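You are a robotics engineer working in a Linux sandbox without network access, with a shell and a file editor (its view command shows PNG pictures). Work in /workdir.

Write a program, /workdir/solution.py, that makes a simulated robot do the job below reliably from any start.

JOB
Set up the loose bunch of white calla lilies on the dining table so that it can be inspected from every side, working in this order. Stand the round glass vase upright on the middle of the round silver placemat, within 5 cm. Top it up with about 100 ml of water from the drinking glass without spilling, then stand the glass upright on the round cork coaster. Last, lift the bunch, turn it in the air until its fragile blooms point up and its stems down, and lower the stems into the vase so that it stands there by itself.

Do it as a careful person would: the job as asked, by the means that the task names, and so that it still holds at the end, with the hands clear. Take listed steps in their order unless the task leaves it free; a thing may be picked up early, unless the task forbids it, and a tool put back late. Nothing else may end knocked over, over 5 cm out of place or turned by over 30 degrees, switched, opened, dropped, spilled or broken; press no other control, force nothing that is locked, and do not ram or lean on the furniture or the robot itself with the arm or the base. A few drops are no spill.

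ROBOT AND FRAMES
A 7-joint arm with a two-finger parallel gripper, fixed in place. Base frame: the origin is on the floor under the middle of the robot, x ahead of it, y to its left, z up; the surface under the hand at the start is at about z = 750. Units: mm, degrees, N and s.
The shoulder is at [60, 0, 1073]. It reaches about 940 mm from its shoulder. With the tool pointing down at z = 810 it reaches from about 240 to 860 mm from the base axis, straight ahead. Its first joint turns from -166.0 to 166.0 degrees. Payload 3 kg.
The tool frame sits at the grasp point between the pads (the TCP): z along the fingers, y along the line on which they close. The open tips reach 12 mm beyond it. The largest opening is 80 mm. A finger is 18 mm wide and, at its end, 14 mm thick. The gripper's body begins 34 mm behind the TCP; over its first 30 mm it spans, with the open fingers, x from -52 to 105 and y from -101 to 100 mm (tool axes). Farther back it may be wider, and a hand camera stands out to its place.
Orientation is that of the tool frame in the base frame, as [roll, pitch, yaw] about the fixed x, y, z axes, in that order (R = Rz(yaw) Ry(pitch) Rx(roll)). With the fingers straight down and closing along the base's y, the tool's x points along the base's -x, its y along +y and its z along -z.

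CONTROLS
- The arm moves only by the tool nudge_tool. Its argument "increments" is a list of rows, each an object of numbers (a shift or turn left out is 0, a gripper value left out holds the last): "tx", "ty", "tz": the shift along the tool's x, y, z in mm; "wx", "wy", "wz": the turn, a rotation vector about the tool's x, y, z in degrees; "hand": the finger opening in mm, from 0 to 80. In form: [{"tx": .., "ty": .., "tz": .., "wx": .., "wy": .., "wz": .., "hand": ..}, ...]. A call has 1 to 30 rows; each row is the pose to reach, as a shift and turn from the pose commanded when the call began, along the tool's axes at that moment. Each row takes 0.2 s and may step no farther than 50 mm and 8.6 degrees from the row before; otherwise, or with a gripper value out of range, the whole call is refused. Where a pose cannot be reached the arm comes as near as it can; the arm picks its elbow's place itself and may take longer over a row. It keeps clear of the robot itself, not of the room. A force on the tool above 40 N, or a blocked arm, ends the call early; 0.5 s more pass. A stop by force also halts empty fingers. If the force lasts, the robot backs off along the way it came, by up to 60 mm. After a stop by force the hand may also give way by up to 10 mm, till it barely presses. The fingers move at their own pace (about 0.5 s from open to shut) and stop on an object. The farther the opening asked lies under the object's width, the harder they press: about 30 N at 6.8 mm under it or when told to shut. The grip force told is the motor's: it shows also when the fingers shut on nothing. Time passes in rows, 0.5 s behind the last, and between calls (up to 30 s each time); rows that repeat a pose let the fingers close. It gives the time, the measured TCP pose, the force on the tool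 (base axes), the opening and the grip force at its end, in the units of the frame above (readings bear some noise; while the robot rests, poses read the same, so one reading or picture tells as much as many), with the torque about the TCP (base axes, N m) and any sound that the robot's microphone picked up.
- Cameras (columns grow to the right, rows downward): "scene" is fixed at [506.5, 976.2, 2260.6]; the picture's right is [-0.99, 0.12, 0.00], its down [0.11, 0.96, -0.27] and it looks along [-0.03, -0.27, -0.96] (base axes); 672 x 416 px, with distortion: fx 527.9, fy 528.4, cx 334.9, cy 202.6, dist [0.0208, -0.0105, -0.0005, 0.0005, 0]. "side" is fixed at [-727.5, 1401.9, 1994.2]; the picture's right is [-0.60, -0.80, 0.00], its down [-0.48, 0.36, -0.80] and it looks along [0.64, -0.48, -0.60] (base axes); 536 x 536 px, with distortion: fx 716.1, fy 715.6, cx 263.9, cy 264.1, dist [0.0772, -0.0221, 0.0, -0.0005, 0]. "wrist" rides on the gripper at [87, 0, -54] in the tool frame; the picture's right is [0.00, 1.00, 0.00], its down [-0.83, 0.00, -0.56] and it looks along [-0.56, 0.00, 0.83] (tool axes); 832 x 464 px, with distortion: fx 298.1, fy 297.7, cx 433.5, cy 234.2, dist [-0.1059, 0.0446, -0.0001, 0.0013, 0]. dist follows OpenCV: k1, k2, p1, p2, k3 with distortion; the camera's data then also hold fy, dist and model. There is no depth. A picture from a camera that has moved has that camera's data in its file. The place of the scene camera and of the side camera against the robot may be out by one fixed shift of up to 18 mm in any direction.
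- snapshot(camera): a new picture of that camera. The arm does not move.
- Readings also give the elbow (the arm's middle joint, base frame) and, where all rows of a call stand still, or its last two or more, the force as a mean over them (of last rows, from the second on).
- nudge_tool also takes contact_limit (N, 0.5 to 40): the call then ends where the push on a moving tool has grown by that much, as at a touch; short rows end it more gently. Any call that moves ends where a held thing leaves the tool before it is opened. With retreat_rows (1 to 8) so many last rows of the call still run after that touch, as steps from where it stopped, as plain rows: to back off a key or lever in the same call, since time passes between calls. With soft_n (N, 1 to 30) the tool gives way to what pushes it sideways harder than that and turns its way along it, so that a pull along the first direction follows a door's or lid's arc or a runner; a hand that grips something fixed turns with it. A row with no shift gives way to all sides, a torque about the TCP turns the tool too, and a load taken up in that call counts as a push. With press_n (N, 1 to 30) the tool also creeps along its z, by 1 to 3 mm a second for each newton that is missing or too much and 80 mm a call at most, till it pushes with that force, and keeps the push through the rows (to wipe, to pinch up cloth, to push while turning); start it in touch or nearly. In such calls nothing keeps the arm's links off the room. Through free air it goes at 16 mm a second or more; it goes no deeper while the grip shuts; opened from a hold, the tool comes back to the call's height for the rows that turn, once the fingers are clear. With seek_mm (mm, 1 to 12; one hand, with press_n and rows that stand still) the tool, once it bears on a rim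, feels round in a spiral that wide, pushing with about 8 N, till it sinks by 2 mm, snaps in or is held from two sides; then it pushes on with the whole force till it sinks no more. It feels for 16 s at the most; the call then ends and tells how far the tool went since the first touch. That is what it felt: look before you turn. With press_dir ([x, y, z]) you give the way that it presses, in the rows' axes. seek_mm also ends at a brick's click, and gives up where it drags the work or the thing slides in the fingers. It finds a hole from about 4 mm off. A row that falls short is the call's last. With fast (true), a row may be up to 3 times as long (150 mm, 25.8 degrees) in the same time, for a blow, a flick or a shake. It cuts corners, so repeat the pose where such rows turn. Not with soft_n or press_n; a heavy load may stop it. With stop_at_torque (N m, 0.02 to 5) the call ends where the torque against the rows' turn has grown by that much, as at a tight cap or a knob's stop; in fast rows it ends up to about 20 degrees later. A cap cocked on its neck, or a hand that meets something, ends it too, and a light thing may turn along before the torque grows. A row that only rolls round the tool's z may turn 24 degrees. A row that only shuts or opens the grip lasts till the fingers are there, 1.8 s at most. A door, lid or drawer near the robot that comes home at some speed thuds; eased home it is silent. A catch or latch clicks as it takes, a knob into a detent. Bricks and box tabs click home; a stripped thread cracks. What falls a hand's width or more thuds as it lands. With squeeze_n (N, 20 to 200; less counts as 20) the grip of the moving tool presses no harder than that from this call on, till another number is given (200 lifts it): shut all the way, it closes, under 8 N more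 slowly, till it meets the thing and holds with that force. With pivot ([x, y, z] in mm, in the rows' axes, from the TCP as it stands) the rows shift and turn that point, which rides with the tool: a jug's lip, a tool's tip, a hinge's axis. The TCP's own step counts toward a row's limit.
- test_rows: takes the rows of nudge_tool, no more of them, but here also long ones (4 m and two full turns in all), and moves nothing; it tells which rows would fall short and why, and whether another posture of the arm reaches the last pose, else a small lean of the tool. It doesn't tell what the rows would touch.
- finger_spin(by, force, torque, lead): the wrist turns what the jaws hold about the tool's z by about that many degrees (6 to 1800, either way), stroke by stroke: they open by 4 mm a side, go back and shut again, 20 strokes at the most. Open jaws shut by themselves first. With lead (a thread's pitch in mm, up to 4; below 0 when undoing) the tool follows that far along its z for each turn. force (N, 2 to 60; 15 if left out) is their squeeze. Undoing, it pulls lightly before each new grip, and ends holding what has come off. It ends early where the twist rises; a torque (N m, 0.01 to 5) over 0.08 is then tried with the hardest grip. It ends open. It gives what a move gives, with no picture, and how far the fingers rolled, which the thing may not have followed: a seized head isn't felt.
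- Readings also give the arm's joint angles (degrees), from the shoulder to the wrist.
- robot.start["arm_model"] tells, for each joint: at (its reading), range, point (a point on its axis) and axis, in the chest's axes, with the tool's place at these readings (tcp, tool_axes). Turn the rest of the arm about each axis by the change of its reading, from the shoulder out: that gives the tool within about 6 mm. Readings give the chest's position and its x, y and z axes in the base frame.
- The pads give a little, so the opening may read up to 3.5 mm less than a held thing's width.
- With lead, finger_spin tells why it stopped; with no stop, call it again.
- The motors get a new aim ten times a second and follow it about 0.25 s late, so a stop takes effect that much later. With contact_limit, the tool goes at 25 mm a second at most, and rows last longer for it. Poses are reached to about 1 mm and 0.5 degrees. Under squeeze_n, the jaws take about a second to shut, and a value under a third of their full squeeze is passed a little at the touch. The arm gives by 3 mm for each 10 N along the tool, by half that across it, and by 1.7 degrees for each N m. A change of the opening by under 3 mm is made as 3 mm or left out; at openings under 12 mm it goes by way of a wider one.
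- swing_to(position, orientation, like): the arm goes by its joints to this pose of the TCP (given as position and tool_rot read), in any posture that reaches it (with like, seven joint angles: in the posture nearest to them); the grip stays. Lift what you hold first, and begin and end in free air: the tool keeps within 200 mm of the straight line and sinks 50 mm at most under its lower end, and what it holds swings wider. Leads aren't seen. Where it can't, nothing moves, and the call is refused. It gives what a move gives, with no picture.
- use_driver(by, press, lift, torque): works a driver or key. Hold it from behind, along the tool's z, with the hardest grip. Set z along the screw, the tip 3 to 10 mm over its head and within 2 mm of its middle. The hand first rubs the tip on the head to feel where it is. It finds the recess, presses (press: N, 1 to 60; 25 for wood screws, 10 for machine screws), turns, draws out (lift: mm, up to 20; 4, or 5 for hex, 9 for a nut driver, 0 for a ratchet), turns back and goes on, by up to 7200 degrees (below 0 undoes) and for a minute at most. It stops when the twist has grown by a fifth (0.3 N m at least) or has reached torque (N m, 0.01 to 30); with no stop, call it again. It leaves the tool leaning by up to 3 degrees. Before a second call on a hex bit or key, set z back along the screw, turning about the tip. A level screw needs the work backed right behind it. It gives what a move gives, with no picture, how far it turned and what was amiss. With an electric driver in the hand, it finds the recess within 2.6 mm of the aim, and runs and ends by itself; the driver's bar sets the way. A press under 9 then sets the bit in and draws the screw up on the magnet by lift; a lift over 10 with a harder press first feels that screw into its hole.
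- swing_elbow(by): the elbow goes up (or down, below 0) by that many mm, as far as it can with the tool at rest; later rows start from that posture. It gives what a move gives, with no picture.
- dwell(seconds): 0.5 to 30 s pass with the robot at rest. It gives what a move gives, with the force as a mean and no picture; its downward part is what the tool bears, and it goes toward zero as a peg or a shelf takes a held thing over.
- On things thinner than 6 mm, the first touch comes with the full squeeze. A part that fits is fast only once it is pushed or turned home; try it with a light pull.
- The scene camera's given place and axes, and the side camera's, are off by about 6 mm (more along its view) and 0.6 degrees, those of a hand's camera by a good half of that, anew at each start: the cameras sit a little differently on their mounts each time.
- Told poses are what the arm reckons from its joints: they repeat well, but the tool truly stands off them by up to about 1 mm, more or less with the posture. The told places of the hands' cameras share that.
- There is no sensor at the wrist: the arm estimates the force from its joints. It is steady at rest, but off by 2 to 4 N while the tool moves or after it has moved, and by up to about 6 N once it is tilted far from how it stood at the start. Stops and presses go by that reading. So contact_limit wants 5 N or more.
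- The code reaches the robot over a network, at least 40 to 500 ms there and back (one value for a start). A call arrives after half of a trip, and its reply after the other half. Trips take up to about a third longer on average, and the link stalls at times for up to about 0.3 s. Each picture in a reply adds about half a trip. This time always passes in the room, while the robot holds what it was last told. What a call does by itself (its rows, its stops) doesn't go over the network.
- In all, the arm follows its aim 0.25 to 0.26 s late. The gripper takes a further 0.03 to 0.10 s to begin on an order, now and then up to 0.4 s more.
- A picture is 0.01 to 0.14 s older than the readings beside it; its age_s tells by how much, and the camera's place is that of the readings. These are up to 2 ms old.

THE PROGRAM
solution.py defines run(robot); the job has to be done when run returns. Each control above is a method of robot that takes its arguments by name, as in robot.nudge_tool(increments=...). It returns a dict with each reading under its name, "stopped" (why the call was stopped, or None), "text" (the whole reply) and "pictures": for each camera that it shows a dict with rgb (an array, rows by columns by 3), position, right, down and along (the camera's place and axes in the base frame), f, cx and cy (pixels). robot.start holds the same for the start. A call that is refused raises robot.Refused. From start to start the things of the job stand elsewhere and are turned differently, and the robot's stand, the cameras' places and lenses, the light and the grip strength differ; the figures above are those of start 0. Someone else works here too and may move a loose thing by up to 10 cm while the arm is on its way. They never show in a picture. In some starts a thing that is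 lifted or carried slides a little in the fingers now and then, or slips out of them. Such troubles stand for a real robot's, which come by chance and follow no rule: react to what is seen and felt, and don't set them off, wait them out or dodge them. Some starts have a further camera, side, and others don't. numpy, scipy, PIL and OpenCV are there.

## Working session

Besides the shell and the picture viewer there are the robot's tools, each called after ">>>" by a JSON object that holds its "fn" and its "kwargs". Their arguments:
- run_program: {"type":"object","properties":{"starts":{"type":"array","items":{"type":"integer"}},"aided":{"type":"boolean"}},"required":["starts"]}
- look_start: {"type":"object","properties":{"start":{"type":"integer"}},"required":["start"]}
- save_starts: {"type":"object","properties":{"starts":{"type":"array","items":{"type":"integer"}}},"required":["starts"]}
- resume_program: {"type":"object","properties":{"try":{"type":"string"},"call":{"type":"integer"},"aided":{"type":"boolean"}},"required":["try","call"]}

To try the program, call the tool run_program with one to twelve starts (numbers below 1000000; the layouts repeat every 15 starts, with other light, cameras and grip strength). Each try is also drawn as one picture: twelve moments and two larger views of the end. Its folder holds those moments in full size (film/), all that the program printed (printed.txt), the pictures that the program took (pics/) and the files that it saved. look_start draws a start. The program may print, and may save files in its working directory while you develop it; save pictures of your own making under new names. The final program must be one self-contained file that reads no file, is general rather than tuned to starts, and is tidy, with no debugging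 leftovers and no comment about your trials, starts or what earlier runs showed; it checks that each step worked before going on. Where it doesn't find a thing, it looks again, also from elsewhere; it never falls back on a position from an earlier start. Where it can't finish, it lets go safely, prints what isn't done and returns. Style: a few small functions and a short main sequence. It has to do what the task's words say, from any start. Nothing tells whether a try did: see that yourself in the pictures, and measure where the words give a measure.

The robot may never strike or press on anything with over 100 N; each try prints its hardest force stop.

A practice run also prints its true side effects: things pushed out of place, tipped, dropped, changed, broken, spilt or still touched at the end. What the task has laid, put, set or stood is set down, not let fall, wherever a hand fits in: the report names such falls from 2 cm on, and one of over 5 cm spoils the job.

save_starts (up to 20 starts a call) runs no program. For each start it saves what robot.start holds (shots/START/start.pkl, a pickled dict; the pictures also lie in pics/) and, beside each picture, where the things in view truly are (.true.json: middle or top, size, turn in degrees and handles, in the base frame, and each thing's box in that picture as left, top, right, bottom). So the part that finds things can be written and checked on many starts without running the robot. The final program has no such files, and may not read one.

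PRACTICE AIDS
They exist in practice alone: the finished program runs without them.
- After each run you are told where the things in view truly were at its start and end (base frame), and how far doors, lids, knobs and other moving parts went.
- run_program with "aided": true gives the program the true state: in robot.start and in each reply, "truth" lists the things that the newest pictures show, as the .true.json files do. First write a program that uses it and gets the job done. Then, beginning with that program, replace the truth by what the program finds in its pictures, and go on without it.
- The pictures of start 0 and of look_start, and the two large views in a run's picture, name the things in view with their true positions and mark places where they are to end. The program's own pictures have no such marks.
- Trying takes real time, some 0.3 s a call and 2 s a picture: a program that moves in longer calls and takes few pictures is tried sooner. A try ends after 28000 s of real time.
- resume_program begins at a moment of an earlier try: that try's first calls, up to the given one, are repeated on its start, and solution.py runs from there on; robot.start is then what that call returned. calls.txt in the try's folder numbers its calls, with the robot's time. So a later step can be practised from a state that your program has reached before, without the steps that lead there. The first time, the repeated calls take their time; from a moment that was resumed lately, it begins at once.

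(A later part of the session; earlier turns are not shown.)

```bash
cd /workdir; ls; wc -l src/*.py; cat src/a_geometry.py src/b_things.py src/c_view.py
```

```text
build.sh
dev
pics
runs
shots
solution.py
src
src_ctx5
src_ctx6
start0
  213 src/a_geometry.py
  100 src/b_things.py
  121 src/c_view.py
  173 src/d_finders.py
   64 src/e_arm.py
  155 src/f_room.py
   89 src/g_look.py
  110 src/h_hold.py
  222 src/i_steps.py
   56 src/j_run.py
   70 src/z_log.py
 1373 total
"""Stand the vase on the mat, pour 100 ml into it, put the glass on the coaster, set the lilies in the vase.

Lengths are in mm and angles in degrees. A pose is a 4 x 4 matrix in the base frame; the pose of a
thing lies in the middle of its foot. Most functions take whole arrays of poses, postures or points.
"""
import warnings
from contextlib import contextmanager, suppress
from functools import lru_cache

import cv2
import numpy as np
from scipy import ndimage
from scipy.spatial.transform import Rotation

TABLE = 750.
POUR_ML = 100.
UP = np.array([0., 0., 1.])
norm, inv = np.linalg.norm, np.linalg.inv


class Trouble(Exception):
    """A step did not go as planned."""


# ---------------------------------------------------------------- geometry

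def unit(v):
    return v / (norm(v, axis=-1, keepdims=True) + 1e-9)


def heading(az):
    a = np.radians(az)
    return np.stack([np.cos(a), np.sin(a), 0 * a], -1)


def bearing(v):
    return np.degrees(np.arctan2(v[..., 1], v[..., 0]))


def spin(axis, angle):
    """The turn about x, y or z (axis 0, 1 or 2)."""
    c, s = np.cos(np.radians(angle)), np.sin(np.radians(angle))
    i, j = (axis + 1) % 3, (axis + 2) % 3
    R = np.zeros(np.shape(angle) + (3, 3))
    R[..., axis, axis], R[..., i, i], R[..., j, j], R[..., j, i], R[..., i, j] = 1, c, c, s, -s
    return R


def turn(vector):
    return Rotation.from_rotvec(vector, degrees=True).as_matrix()


def turn_of(R):
    return Rotation.from_matrix(R).as_rotvec(degrees=True)


def tool_axes(az, dip, roll=0.):
    """Fingers along az and dip degrees below level; with no roll the camera is on top."""
    return spin(2, az) @ spin(1, 90 + dip) @ spin(2, 180 + roll)


def frame(position, axes=np.eye(3)):
    T = np.zeros(np.broadcast_shapes(np.shape(position)[:-1], axes.shape[:-2]) + (4, 4))
    T[..., :3, :3], T[..., :3, 3], T[..., 3, 3] = axes, position, 1
    return T


def spot(T):
    return T[..., :3, 3]


def raised(T, height):
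    return frame(UP * height) @ T


def apart(A, B):
    """How far two poses are apart, seen from above."""
    return norm((spot(A) - spot(B))[..., :2], axis=-1)


def placed(T, points):
    return points @ np.swapaxes(T[..., :3, :3], -1, -2) + T[..., None, :3, 3]


def between(a, b, n):
    return a + np.linspace(0, 1, n).reshape((n,) + (1,) * np.ndim(a)) * (b - a)


def leg(A, B, step, eased=False):
    """Poses from A on to B, about step mm or step / 4 degrees apart."""
    shift, twist = spot(B) - spot(A), turn_of(B[:3, :3] @ A[:3, :3].T)
    n = int(min(30, 1 + max(norm(shift), 4 * norm(twist)) / step))
    t = np.arange(1, n + 1)[:, None] / n
    t = t * t * (3 - 2 * t) if eased else t
    return frame(spot(A) + t * shift, turn(t * twist) @ A[:3, :3])


def path_along(way, step=40):
    return np.concatenate([[way[0]]] + [leg(A, B, step) for A, B in zip(way, way[1:])])


def grid(centre, reach, step):
    axes = [c + s * np.arange(-round(r / s), round(r / s) + 1) for c, r, s in np.broadcast(centre, reach, step)]
    return np.stack(np.meshgrid(*axes, indexing='ij'), -1).reshape(-1, len(axes))


def box(x, y, z, step=17.):
    """Points on the faces of a box."""
    axes = [np.linspace(a, b, 1 + int(np.ceil((b - a) / step))) for a, b in (x, y, z)]
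    points = np.stack(np.meshgrid(*axes, indexing='ij'), -1)
    outer = np.ones(points.shape[:3], bool)
    outer[1:-1, 1:-1, 1:-1] = False
    return points[outer]


def ring(radius, height, n=60):
    """Points of a level circle about the origin."""
    return np.asarray(radius)[..., None, None] * heading(np.arange(n) * 360 / n) + np.asarray(height)[..., None, None] * UP


def to_post(points, foot, radius, height):
    """Distance from points to an upright cylinder."""
    d = points - foot
    return np.hypot(np.maximum(np.hypot(d[..., 0], d[..., 1]) - radius, 0), np.maximum(d[..., 2] - height, 0))


# ---------------------------------------------------------------- the arm's shape and joints

SHOULDER = np.array([60., 0., 1073.])
MAST = np.array([-160., 170., TABLE])
UPPER_ARM, FOREARM, WRIST = np.array([[82.5, 0, 316], [-82.5, 0, 384], [-88, 0, 207]])
LOWEST, HIGHEST = np.array([[-164., -99, -164, 6, -164, -33, -209], [164, 99, 164, 174, 164, 179, 119]])
JOINT_AXES = [2, 1, 2, 1, 2, 1, 2]
EYE = frame([86.4, 0, -53.1], np.array([[0, 1, 0], [-0.8265, 0, -0.563], [-0.563, 0, 0.8265]]).T)

# Balls (x, y, z, radius) that cover the upper arm, the forearm and the wrist, each in its link's frame.
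BALLS = [np.array(balls, float) for balls in (
    [[-82.5, 0, -z, 62] for z in (0, 70, 140)] + [[0, y, 0, 58] for y in (-60, 0, 60)],
    [[0, 0, -z, 60] for z in (340, 280, 220)] + [[0, y, -z, 42] for y, z in ((50, 180), (70, 140), (85, 100), (90, 60))]
    + [[0, y, 0, 52] for y in (0, 40, 82)],
    [[-88, 0, z, 48] for z in (-45, -10, 25, 60)] + [[-45, 0, 0, 45]])]
RADII = np.concatenate(BALLS)[:, 3]
HAND = np.vstack([
    box((-17, 17), (-101, 101), (-34.1, -34)), box((-27, 27), (-101, 101), (-100, -99.9), 27),
    box((-22, 22), (-101, 101), (-67.1, -67), 44), box((-52, -22), (-17, 17), (-82, -46), 36),
    box((78, 110), (-13, 13), (-86, -52), 34), box((-32, 32), (-95, 105), (-145, -110), 66),
    ring(46, -110, 12), ring(46, -150, 12)])


def fingers(gap):
    finger = np.vstack([box((-9, 9), (0, 14), (-7, 12), 19), box((-10, 10), (11, 26), (-34, -14), 20)]) + [0, gap / 2, 0]
    return np.vstack([finger, finger * [1, -1, 1]])


def links(q):
    """The axes of the seven links, and the places of elbow, wrist and TCP."""
    axes = [spin(2, q[..., 0])]
    for i in range(1, 7):
        axes.append(axes[-1] @ spin(JOINT_AXES[i], q[..., i]))
    elbow = SHOULDER + axes[2] @ UPPER_ARM
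    wrist = elbow + axes[3] @ FOREARM
    return axes, elbow, wrist, wrist + axes[5] @ WRIST


def tool_pose(q):
    axes, _, _, tcp = links(q)
    return frame(tcp, axes[6])


def arm_balls(q):
    axes, elbow, wrist, _ = links(q)
    frames = frame(elbow, axes[2]), frame(wrist, axes[4]), frame(wrist, axes[5])
    return np.concatenate([placed(T, balls[:, :3]) for T, balls in zip(frames, BALLS)], -2)


def postures(T, step=6.):
    """All postures that reach a pose, for every step degrees of the last joint."""
    q7 = np.arange(LOWEST[6], HIGHEST[6], step)
    R6 = T[:3, :3] @ spin(2, -q7)
    v = spot(T) - R6 @ WRIST - SHOULDER
    a, b = norm(UPPER_ARM), norm(FOREARM)
    offset = np.arctan2(UPPER_ARM[0], UPPER_ARM[2]) - np.arctan2(FOREARM[0], FOREARM[2])
    q4 = np.degrees(np.arccos(((v * v).sum(1) - a * a - b * b) / (2 * a * b)) + offset)
    v4, v6 = spin(1, -q4) @ UPPER_ARM + FOREARM, np.einsum('nji,nj->ni', R6, v)
    side = np.degrees(np.arcsin(-v6[:, 1] / v4[:, 0]))
    found = []
    for q5 in (side, 180 - side):
        q6 = np.degrees(np.arctan2(v4[:, 0] * np.cos(np.radians(q5)), v4[:, 2]) - np.arctan2(v6[:, 0], v6[:, 2]))
        R3 = R6 @ spin(1, -q6) @ spin(2, -q5) @ spin(1, -q4)
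        for s in (1, -1):
            q1, q3 = bearing(s * R3[:, :, 2]), bearing(s * R3[:, 2] * [-1, 1, 1])
            found.append(np.c_[q1, s * np.degrees(np.arccos(R3[:, 2, 2])), q3, q4, q5, q6, q7])
    q = (np.vstack(found) - LOWEST) % 360 + LOWEST
    return q[((q > LOWEST) & (q < HIGHEST)).all(1)]


def track(q, path):
    """The postures that the arm takes along a path when it begins in q, and its worst miss."""
    taken, worst = [], 0
    for T in path:
        for last in (False, False, False, True):
            axes, elbow, wrist, tcp = links(q)
            D = T[:3, :3] @ np.swapaxes(axes[6], -1, -2)
            miss = np.concatenate([(spot(T) - tcp) / 300, (D - np.swapaxes(D, -1, -2))[..., [2, 0, 1], [1, 2, 0]] / 2], -1)
            if not last:
                joints = np.stack([R[..., k] for R, k in zip(axes, JOINT_AXES)], -2)
                levers = np.stack([tcp - p for p in [SHOULDER] * 3 + [elbow, wrist, wrist, tcp]], -2)
                J = np.concatenate([np.cross(joints, levers) / 300, joints], -1)
                dq = np.degrees(J @ np.linalg.solve(np.swapaxes(J, -1, -2) @ J + 3e-4 * np.eye(6), miss[..., None]))[..., 0]
                q = np.clip(q + dq / np.maximum(1, np.abs(dq).max(-1, keepdims=True) / 12), LOWEST, HIGHEST)
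        taken.append(q)
        worst = np.maximum(worst, 300 * norm(miss, axis=-1))
    return np.stack(taken, -2), worst


# ---------------------------------------------------------------- the shapes of the things

MAT_RADIUS, MAT_TOP = 193., 2.
COASTER_RADIUS, COASTER_TOP = 50., 6.
VASE_RADIUS, VASE_MIDDLE, VASE_TOP, VASE_FLOOR, VASE_RIM = 76., 55., 109., 7., 51.
GLASS_RADIUS, GLASS_TOP, GLASS_FLOOR = 36., 110., 8.


def glass_bore(height):
    return 29.6 + 0.041 * height


def water_up_to(level):
    """The ml that the upright glass holds up to this height."""
    return np.pi * glass_bore((level + GLASS_FLOOR) / 2) ** 2 * (level - GLASS_FLOOR) / 1000


def tilt_that_keeps(ml):
    """The tilt at which so much water stays in the glass."""
    cells = grid([0, 0, 54.5], [35, 35, 55], 1)
    cells = cells[(norm(cells[:, :2], axis=1) < glass_bore(cells[:, 2])) & (cells[:, 2] > GLASS_FLOOR) & (cells[:, 2] < GLASS_TOP)]
    drains_at = np.degrees(np.arctan2(GLASS_TOP - cells[:, 2], glass_bore(GLASS_TOP) - cells[:, 0]))
    return np.quantile(drains_at, np.clip(1 - 1000 * ml / len(cells), 0, 1))


# The tied bunch, standing on its stems. For each flower: three points of the stem, then six of the bloom's rim.
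FLOWERS = np.array([
    [5, -7, 62, 34, -11, 106, 70, -32, 129, 177, -44, 221, 131, -89, 215, 128, -127, 176, 157, -114, 141, 198, -75, 153, 159, -42, 176],
    [-2, 15, 62, 42, 2, 109, 101, 5, 165, 132, 39, 262, 99, 8, 255, 110, -33, 248, 123, -20, 223, 198, 4, 269, 180, 35, 268],
    [6, 15, 62, 27, 30, 106, 58, 56, 146, 77, 96, 239, 12, 97, 205, 28, 126, 204, 67, 100, 187, 112, 100, 223, 97, 122, 248],
    [-11, 10, 62, -16, 41, 114, -28, 70, 160, -54, 131, 262, -33, 149, 282, -19, 141, 229, -51, 113, 183, -114, 133, 214, -94, 135, 266],
    [-14, 4, 62, -30, 14, 105, -53, 33, 134, -105, 49, 260, -105, 63, 261, -144, 81, 245, -116, 59, 166, -214, 23, 189, -155, 9, 219],
    [-13, -5, 62, -32, -2, 110, -51, -7, 161, -46, -38, 253, -4, -3, 266, -37, 15, 229, -71, 6, 240, -103, 1, 249, -98, -40, 241],
    [-7, -14, 62, -26, -16, 114, -28, -42, 126, 3, -83, 220, -84, -64, 181, -119, -82, 155, -113, -113, 131, -67, -148, 139, -20, -141, 164],
    [7, -16, 62, 24, -6, 96, 46, -27, 164, 97, 2, 208, 84, -17, 254, 67, -45, 277, 72, -76, 240, 148, -76, 218, 166, -57, 218],
    [3, -2, 62, 21, -4, 112, 26, -20, 171, -17, -11, 254, 1, -33, 234, 34, -39, 228, 57, -16, 227, 57, -8, 245, 36, 18, 255],
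    [1, 13, 62, 20, 13, 108, 27, 33, 176, -3, -25, 242, 84, 36, 302, 69, 85, 305, 46, 73, 263, -11, 73, 273, -21, 57, 281],
], float).reshape(10, 9, 3)
STEM_RADIUS = 6.5


def stem_points(n):
    tie, bend, top = FLOWERS[:, 0], FLOWERS[:, 1], FLOWERS[:, 2]
    below = between(tie * [-1.6, -1.6, 0.1], tie * [0.7, 0.7, 0.8], n)
    return np.concatenate([below, between(tie, bend, n), between(bend, top, n)]).reshape(-1, 3)


def bloom_points(along, across, n):
    """Points so far along the blooms (0 at the stem, 1 at the rim) and so far out from their middles."""
    base, rim = FLOWERS[:, 2:3], FLOWERS[:, 3:]
    middle = rim.mean(1, keepdims=True)
    rim = between(rim, np.roll(rim, 1, 1), n + 1)[:-1]
    points = [base + t * (middle - base) + s * (0.1 + 0.9 * t ** 1.25) * (rim - middle) for t in along for s in across]
    return np.reshape(points, (-1, 3))


def bunch_pieces():
    """The corners of convex pieces that make up the bunch: forty of stem, then twenty of bloom."""
    tie, bend, top = FLOWERS[:, 0:1], FLOWERS[:, 1:2], FLOWERS[:, 2:3]
    cuts = [middle + ring(STEM_RADIUS, 0, 6) for middle in (tie * [-1.6, -1.6, 0.03], tie * [0.7, 0.7, 0.8], tie, bend, top)]
    cuts += [bloom_points([along], [1], 1).reshape(10, 6, 3) for along in (0.45, 1)]
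    return np.concatenate([np.concatenate(ends, 1) for ends in zip(cuts, cuts[1:])])


class Field:
    """The distance to a cloud of points, looked up in a grid."""

    def __init__(self, points, cell=3., border=90.):
        self.cell, self.corner = cell, points.min(0) - border
        index = np.rint((points - self.corner) / cell).astype(int)
        free = np.ones(index.max(0) + int(border / cell), bool)
        free[tuple(index.T)] = False
        self.table = cell * ndimage.distance_transform_edt(free).astype(np.float32)

    def __call__(self, points):
        index = np.rint((points - self.corner) / self.cell).astype(int)
        near = np.clip(index, 0, np.array(self.table.shape) - 1)
        return self.table[near[..., 0], near[..., 1], near[..., 2]] + self.cell * np.abs(index - near).max(-1)


PIECES = bunch_pieces()
TO_BLOOMS = Field(bloom_points(np.linspace(0, 1, 45), np.linspace(0, 1, 12), 25))
TO_STEMS = Field(stem_points(25))
OUTLINES = {
    'vase': np.vstack([ring(r, h, 16) for r, h in ((40, 0), (VASE_RADIUS, VASE_MIDDLE), (54, VASE_TOP))]),
    'glass': np.vstack([ring(r, h, 10) for r, h in ((32, 0), (34, 55), (GLASS_RADIUS, GLASS_TOP))]),
    'bunch': np.vstack([stem_points(2), bloom_points([0.5, 1], [1], 1)])}


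def to_thing(name, pose, points):
    """Distance from points to a thing."""
    if name == 'bunch':
        local = (points - spot(pose)) @ pose[:3, :3]
        return np.minimum(TO_BLOOMS(local), TO_STEMS(local) - STEM_RADIUS)
    if name == 'vase':
        local = points - spot(pose)
        return np.maximum(norm(local - UP * VASE_MIDDLE, axis=-1) - VASE_RADIUS, local[..., 2] - VASE_TOP)
    return to_post(points, spot(pose), GLASS_RADIUS, GLASS_TOP)


# ---------------------------------------------------------------- pictures

def sample(image, uv):
    """The image's values at these pixels; zero outside of it."""
    flat = np.asarray(uv, np.float32).reshape(-1, 2)
    rows = np.vstack([flat, np.zeros((-len(flat) % 1024, 2), np.float32)]).reshape(-1, 1024, 2)
    values = cv2.remap(image, rows, None, cv2.INTER_LINEAR, borderValue=0)
    return values.reshape((-1,) + image.shape[2:])[:len(flat)].reshape(uv.shape[:-1] + image.shape[2:])


def blurred(image, sigma):
    return cv2.GaussianBlur(image.astype(np.float32), (0, 0), sigma)


def in_parts(score, candidates):
    return np.concatenate([score(candidates[k:k + 4000]) for k in range(0, len(candidates), 4000)])


def peaks(candidates, scores, close_to):
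    """The four best candidates that are not close to a better one."""
    for _ in range(4):
        best = candidates[scores.argmax()]
        scores = np.where(close_to(best), -1, scores)
        yield best


def best_fit(score, centre, reach, step, halvings=3):
    """Searches a grid and climbs on in ever smaller steps; gives the best parameters and their score."""
    candidates, step = grid(centre, reach, step), np.asarray(step, float)
    centre = candidates[in_parts(score, candidates).argmax()]
    for _ in range(40):
        candidates = grid(centre, step, step)
        scores = score(candidates)
        if scores.max() > scores[len(scores) // 2]:
            centre = candidates[scores.argmax()]
        elif halvings:
            step, halvings = step / 2, halvings - 1
        else:
            break
    return centre, scores.max()


class View:
    """A picture with its camera, which has a tint and, on the wrist, a mounting error."""

    def __init__(self, picture, tint=(0, 0), mount=None):
        self.rgb, self.tint, self.on_wrist = np.asarray(picture['rgb']), tint, mount is not None
        self.pose = frame(picture['position'], np.array([picture['right'], picture['down'], picture['along']]).T)
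        self.pose = self.pose @ frame(mount) if self.on_wrist else self.pose
        self.focus = np.array([picture['f'], picture.get('fy', picture['f'])])
        self.centre = np.array([picture['cx'], picture['cy']])
        self.dist = picture.get('dist', np.zeros(5))

    def project(self, points):
        c = (points - spot(self.pose)) @ self.pose[:3, :3]
        xy = c[..., :2] / np.maximum(c[..., 2:], 1)
        k1, k2, p1, p2, k3 = self.dist
        r2 = (xy * xy).sum(-1, keepdims=True)
        bent = xy * (1 + r2 * (k1 + r2 * (k2 + r2 * k3)) + 2 * (xy @ [p2, p1])[..., None]) + r2 * [p2, p1]
        return np.where((c[..., 2:] > 1) & (r2 < 4), self.centre + self.focus * bent, -1e4)

    def flat(self, points):
        """Where points lie in a picture of half the size and without distortion."""
        c = (points - spot(self.pose)) @ self.pose[:3, :3]
        return np.clip((self.centre + self.focus * c[..., :2] / np.maximum(c[..., 2:], 3)) / 2, -3000, 3000)

    def flattened(self, image):
        """The image at half the size and without distortion; zero where the fingers may be."""
        height, width = image.shape[:2]
        xy = (np.dstack(np.meshgrid(np.arange(0, width, 2), np.arange(0, height, 2))) - self.centre) / self.focus
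        rays = placed(self.pose, 100 * np.dstack([xy, np.ones(xy.shape[:2])]))
        return sample(image, self.project(rays)) * ((xy[..., 1:] < 0.25) | (not self.on_wrist))

    @lru_cache(12)
    def colour(self, blur):
        """For each pixel, as logarithms: its light, green over red, and green over blue."""
        logs = np.log(blurred(self.rgb, blur) + 10)
        return np.dstack([logs.mean(2), logs[..., 1:2] - logs[..., ::2] - np.float32(self.tint)])

    @lru_cache(12)
    def edges(self, blur):
        """How clearly an edge runs through each pixel, as a vector at twice the edge's angle."""
        light = blurred(np.sqrt(self.rgb + 8.), 0.8)
        gx, gy = cv2.Sobel(light, -1, 1, 0), cv2.Sobel(light, -1, 0, 1)
        xx, yy, xy = (gx * gx).sum(2), (gy * gy).sum(2), (gx * gy).sum(2)
        return blurred(np.dstack([yy - xx, -2 * xy]) / (xx + yy + 6 * np.percentile(xx + yy, 30))[..., None], blur)

    def along_edges(self, loops, blur):
        """At each point of closed curves: up to 1 where an edge runs along the curve, down to -1 where it runs across."""
        uv = self.project(loops)
        du, dv = np.moveaxis(np.roll(uv, 1, -2) - np.roll(uv, -1, -2), -1, 0)
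        edge = sample(self.edges(blur), uv)
        return (edge[..., 0] * (du * du - dv * dv) + edge[..., 1] * 2 * du * dv) / (du * du + dv * dv + 1e-9)


def tint_of(picture):
    """The camera's colour cast, judged by the dark, slightly purple table top."""
    colour = View(picture).colour(1.5)
    table = (np.abs(colour - [3.8, 0, 0]) < [0.6, 0.2, 0.2]).all(2)
    return np.median(colour[table][:, 1:], 0) + [0.04, 0.035] if table.any() else np.zeros(2)


def mount_error(picture):
    """How far the wrist camera sits off its told place, judged by the edges of the open pads."""
    view = View(picture)
    view.pose = EYE
    t = np.linspace(0.08, 0.92, 12)[:, None]
    edges = np.vstack([[8.8, 49, -5.6] + t * [0, 0, 15], [8.8, 48.2, -5.6] + t * [-17, 0, 0]])
    edges = np.vstack([edges, edges * [1, -1, 1]])
    outward = np.sign(edges[:, 1:2]) * [0, 1, 0]
    light = np.sqrt(blurred(view.rgb.mean(2), 1))

    def contrast(errors, width):
        points = edges - (errors @ EYE[:3, :3].T)[:, None]
        outside, inside = (sample(light, view.project(points + w * outward)) for w in (width, -width))
        return np.minimum(outside - inside, 6).mean(1)

    rough, _ = best_fit(lambda errors: contrast(errors, 1.5), [0, 0, 0], [12, 14, 22], [1, 1, 2], 0)
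    return best_fit(lambda errors: contrast(errors, 0.6), rough, [1.5, 2.4, 4], [0.3, 0.3, 0.5], 1)[0]
```

```bash
cd /workdir; cat src/d_finders.py src/e_arm.py
```

```text
# ---------------------------------------------------------------- finding things
# Each like_ function tells, for many poses, how much a view looks as if the thing were there (up to about 1).
# With slack, in mm, it is content with poses that far off.

def on_rings(view, poses, blur, radii, height, n):
    """The colours on circles about a thing's axis, and whether all of them are in the picture."""
    colours = np.array([sample(view.colour(blur), view.project(placed(poses, ring(radius, height, n)))) for radius in radii])
    return np.moveaxis(colours, -1, 0), (colours[..., 0] > 2).all(0)


def like_mat(view, poses, slack):
    """A disc that is lighter than the table."""
    (light, _, _), seen = on_rings(view, poses, 2, (110, 186 - slack, 198 + slack), MAT_TOP, 32)
    return (seen * np.clip((light[:2].min(0) - light[2]) / 0.8, -0.4, 1)).mean(1)


def like_coaster(view, poses, slack):
    """An orange disc."""
    (light, over_red, over_blue), seen = on_rings(view, poses, 1, (25, 47 - slack, 53 + slack), COASTER_TOP - 1, 20)
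    orange = np.clip(np.minimum(over_blue - over_red, 2.2 * over_blue) / 0.45, 0, 1) * np.clip((light - 4.1) / 0.6, 0, 1)
    return (seen * (orange[:2].min(0) - orange[2])).mean(1)


def like_vase(view, poses, slack):
    """A bright rim."""
    radii = VASE_RIM + np.array([0, -1, 1]) * (6 + slack / 2)
    (light, _, _), seen = on_rings(view, poses, 0.7 + slack / 4, radii, VASE_TOP - 2.5, 32)
    return (seen * np.clip((light[0] - light[1:].max(0)) / 0.35, -0.6, 1)).mean(1)


def like_glass(view, poses, slack):
    """The edges of rim and foot."""
    rim, foot = (view.along_edges(placed(poses, ring(*circle, 24)), 1 + slack / 3).mean(1) for circle in ((35.3, GLASS_TOP), (31.5, 2)))
    return 0.7 * rim + 0.3 * foot


def like_held_glass(view, poses, slack):
    """The two edges of the rim, from close by."""
    radii = [35.1] if slack else [34.2, 36]
    return np.mean([view.along_edges(placed(poses, ring(r, GLASS_TOP, 72)), 1.2 + slack).mean(1) for r in radii], 0)


@lru_cache(12)
def plant_colours(view):
    """How much each pixel looks like stem, and like bloom."""
    _, over_red, over_blue = np.moveaxis(view.colour(1.2), -1, 0)
    plant = np.clip(np.minimum(over_red + 0.09, over_blue - 0.04) / 0.04, -1, 1)
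    green = np.clip(np.minimum(over_red - 0.22, over_blue - 0.25) / 0.08, -1, 1)
    return view.flattened(np.dstack([plant + 2 * green, np.minimum(plant, 0.3 - 0.7 * green)]))


def draw_bunch(view, pose):
    """Where the view would show stem, and where bloom."""
    pieces, drawing = placed(pose, PIECES), np.zeros(plant_colours(view).shape, np.uint8)
    corners, rays = np.int32(8 * view.flat(pieces)), pieces - spot(view.pose)
    ahead = (rays @ view.pose[:3, 2]).max(1) > 5
    for k in np.argsort(-norm(rays, axis=2).mean(1)):
        if ahead[k]:
            cv2.fillConvexPoly(drawing, cv2.convexHull(corners[k]), (1, 0) if k < 40 else (0, 1), shift=3)
    return drawing


def like_bunch(view, poses, slack):
    """Cream blooms on green stems: with slack at a few points, without it all over."""
    colours = plant_colours(view)
    if slack:
        blooms, stems, around = (sample(colours, view.flat(placed(poses, points))) for points in (
            bloom_points([0.9], [0.7], 1), FLOWERS[:, :2].reshape(-1, 3), ring(270, 200, 16)))
        return 0.6 * blooms[..., 1].mean(1) + 0.2 * np.maximum(stems[..., 0], 0).mean(1) - 0.4 * np.maximum(around[..., 1], 0).mean(1)
    area = np.count_nonzero(colours * draw_bunch(view, poses[len(poses) // 2]))
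    return np.array([np.vdot(colours, draw_bunch(view, pose)) for pose in poses]) / (area + 1500)


# For each thing: how it looks, the steps to search in (x, y and perhaps the turn), and the likeness that is enough.
LOOKS = {'mat': (like_mat, [16, 16], 0.4), 'coaster': (like_coaster, [10, 10], 0.3), 'vase': (like_vase, [5, 5], 0.42),
         'glass': (like_glass, [5, 5], 0.39), 'bunch': (like_bunch, [24, 24, 15], 0.5)}


def moved(pose, changes):
    """The pose shifted along x and y, and turned about z, x and y, as far as the changes go."""
    x, y, yaw, roll, pitch = np.pad(changes, [(0, 0), (0, 5 - changes.shape[1])]).T
    return frame(spot(pose) + np.c_[x, y, 0 * x], spin(0, roll) @ spin(1, pitch) @ spin(2, yaw) @ pose[:3, :3])


def refine(name, views, pose, reach=0, step=None):
    """The pose close by that fits all views best, and its likeness in the two that show it best."""
    like, coarse, _ = LOOKS[name]
    step, reach = np.array(step or coarse) / 4, 0 if name == 'bunch' else reach
    change, _ = best_fit(lambda changes: sum(like(view, moved(pose, changes), 0) for view in views), 0 * step, reach, step)
    poses = moved(pose, change[None])
    return poses[0], np.sort([like(view, poses, 0)[0] for view in views])[-2:].mean()


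def locate(name, views, near, reach, avoid=()):
    """The likeliest pose of a standing thing that is within reach of a pose and not at those to avoid, and its likeness."""
    like, step, _ = LOOKS[name]
    poses = moved(near, grid(0, [reach, reach, 180][:len(step)], step))
    poses = poses[np.all([apart(poses, near) < reach + 1, *(apart(poses, other) > 75 for other in avoid)], 0)]
    scores = np.sort([in_parts(lambda part: like(view, part, 0.6 * step[0]), poses) for view in views], 0)[-2:].mean(0)
    best = peaks(poses, scores, lambda pose: (apart(poses, pose) < 3 * step[0]) & (poses[:, :3, 0] @ pose[:3, 0] > 0.8))
    return max((refine(name, views, pose, step[0]) for pose in best), key=lambda found: found[1])


def grip_on_glass(view, tool, grip):
    """The grip that the view shows on the glass, which may have slid or swung round the pads since it had that one."""
    def grips(rims):
        return frame(UP * GLASS_TOP, tool_axes(0, rims[:, 3])) @ frame(-rims[:, :3])

    def score(rims, slack=0):
        scores, between_pads = np.full(len(rims), -1.), (np.abs(spot(grips(rims)) - [-3, 0, 78]) < [12, 3.5, 26]).all(1)
        if between_pads.any():
            scores[between_pads] = like_held_glass(view, tool @ inv(grips(rims[between_pads])), slack)
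        return scores

    last = np.r_[placed(inv(grip), UP[None] * GLASS_TOP)[0], -np.degrees(np.arcsin(grip[2, 2]))]
    rims = grid([28, last[1], 0, 12], [32, 0, 44, 28], [1, 1, 1, 4])
    others = peaks(rims, in_parts(lambda part: score(part, 2.3), rims), lambda rim: norm(rims[:, :3] - rim[:3], axis=1) < 4)
    near, *far = (best_fit(score, rim, [1.4, 0.75, 1.4, 3], [0.7, 0.75, 0.7, 1.5], 2) for rim in [last, *others])
    rim, likeness = max(far, key=lambda fit: fit[1])
    rim, likeness = (rim, likeness) if likeness > near[1] + 0.05 else near
    return grips(rim[None])[0] if likeness > 0.33 else grip


def grip_on_bunch(view, tool, grip):
    """The grip that the view shows on the bunch, which may have swung round its stem since it had that one."""
    def grips(turns):
        return grip @ frame(0 * UP, turn(turns))

    swing, likeness = best_fit(lambda turns: like_bunch(view, tool @ inv(grips(turns)), 0), [0, 0, 0], [0, 24, 0], [3, 3, 3], 2)
    return grips(swing) if likeness > 0.5 else grip


def water_level(view, glass):
    """The height of the water's edge in the glass, or None. Lower edges are its floor, seen through the water."""
    levels = np.arange(4, 95, 0.5)
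    loops = placed(glass, levels[:, None] * UP)[:, None] + ring(glass_bore(levels), 0 * levels, 72)
    edge = np.max([view.along_edges(loops + shift @ glass[:3, :3].T, 1).mean(1) for shift in grid(0, [1.4, 0.7, 0], 0.7)], 0)
    return max(levels[(edge > 0.38) & (edge == ndimage.maximum_filter1d(edge, 9))], default=None)


class Clutter:
    """Whatever else the scene camera shows on the table, taken to be about as high as it is wide and to lean out a little."""
    CELL, REACH = 5, 1100

    def __init__(self, view, q, things):
        seen_mat, _ = locate('mat', [view], things['mat'], 40)
        view.pose = frame(spot(things['mat']) - spot(seen_mat)) @ view.pose
        light, _, over_blue = np.moveaxis(view.colour(1), -1, 0)
        table = np.median(sample(light.copy(), view.project(placed(things['mat'], ring(240, 0)))))
        other = np.uint8((light > table + 0.55) & ((over_blue < 0.06) | (view.rgb.min(2) > 240)))
        known = [(arm_balls(q), RADII + 55), (placed(tool_pose(q), HAND), 65), (between(SHOULDER, SHOULDER - 320 * UP, 6), 150),
                 (placed(things['mat'], ring(MAT_RADIUS - 100, 0)), 115), (spot(things['coaster'])[None], COASTER_RADIUS + 25)]
        for points, radii in known + [(placed(things[name], outline), 50) for name, outline in OUTLINES.items()]:
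            for centre, radius in zip(view.project(points), radii * view.focus[0] / norm(points - spot(view.pose), axis=1)):
                cv2.circle(other, centre.astype(int).tolist(), int(radius), 0, -1)
        side = 2 * self.REACH // self.CELL + 1
        cells = grid([*SHOULDER[:2], TABLE], [self.REACH, self.REACH, 0], self.CELL).reshape(side, side, 3)
        taken = sample(other, np.clip(view.project(cells), 0, np.array(other.shape[::-1]) - 1)) > 0
        taken = ndimage.binary_opening(ndimage.binary_fill_holes(ndimage.binary_closing(taken, iterations=4)), iterations=2)
        blobs, count = ndimage.label(taken)
        inside = self.CELL * ndimage.distance_transform_edt(taken)
        outside, nearest = ndimage.distance_transform_edt(~taken, self.CELL, return_indices=True)
        heights = np.minimum(3 * ndimage.maximum(inside, blobs, np.arange(count + 1)), 250)
        self.map = np.dstack([outside - inside, heights[blobs[tuple(nearest)]]])

    def __call__(self, points):
        """The distance from points to it; below zero inside."""
        index = np.clip(np.rint((points - SHOULDER + self.REACH) / self.CELL).astype(int), 0, len(self.map) - 1)
        aside, height = np.moveaxis(self.map[index[..., 0], index[..., 1]], -1, 0)
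        up = points[..., 2] - TABLE
        return np.maximum(aside - 0.2 * np.minimum(up, height), 2 * (up - height))


# ---------------------------------------------------------------- the robot

class Arm:
    """The robot's controls, in terms of poses."""

    def __init__(self, robot):
        self.robot, self.state = robot, robot.start
        self.tints, self.mount_errors = {}, []

    @property
    def pose(self):
        return frame(self.state['position'], Rotation.from_euler('xyz', self.state['tool_rot'], degrees=True).as_matrix())

    @property
    def joints(self):
        return np.array(self.state['joint angles'], float)

    @property
    def gap(self):
        return self.state['finger_gap']

    def call(self, control, **arguments):
        try:
            self.state = getattr(self.robot, control)(**arguments)
        except self.robot.Refused as refusal:
            raise Trouble(f'{control} was refused: {refusal}')

    def follow(self, path, **options):
        """Runs through the poses; tells why it was stopped, if it was."""
        for first in range(0, len(path), 30):
            rows = [np.r_[spot(T), turn_of(T[:3, :3])].tolist() for T in inv(self.pose) @ np.array(path[first:first + 30])]
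            self.call('nudge_tool', increments=[dict(zip(('tx', 'ty', 'tz', 'wx', 'wy', 'wz'), row)) for row in rows], **options)
            if self.state['stopped']:
                return self.state['stopped']

    def move(self, *way, step=20, **options):
        for goal in way:
            stopped = self.follow(leg(self.pose, goal, step, eased=True), **options)
            if stopped or norm(spot(self.pose) - spot(goal)) > 8:
                raise Trouble(stopped or 'the hand fell short')

    def grip(self, gap):
        if abs(gap - self.gap) > 1.5:
            self.call('nudge_tool', increments=[{'hand': float(gap)}] * 3)

    def swing(self, *stops):
        """Goes straight through the joint angles, in parts short enough to be foreseeable."""
        legs = zip([self.joints, *stops], stops)
        for part in np.vstack([between(a, b, 2 + int(np.abs(b - a).max() / 45))[1:] for a, b in legs]):
            T = tool_pose(part)
            angles = Rotation.from_matrix(T[:3, :3]).as_euler('xyz', degrees=True)
            self.call('swing_to', position=spot(T).tolist(), orientation=angles.tolist(), like=part.tolist())
            if self.state['stopped']:
                raise Trouble(self.state['stopped'])

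    def look(self, camera='wrist'):
        picture = self.robot.snapshot(camera=camera)['pictures'][camera]
        if camera not in self.tints:
            self.tints[camera] = tint_of(picture)
        if camera == 'wrist' and self.gap > 79 and len(self.mount_errors) < 5:
            self.mount_errors.append(mount_error(picture))
        return View(picture, self.tints[camera], np.median(self.mount_errors or [0 * UP], 0) if camera == 'wrist' else None)
```

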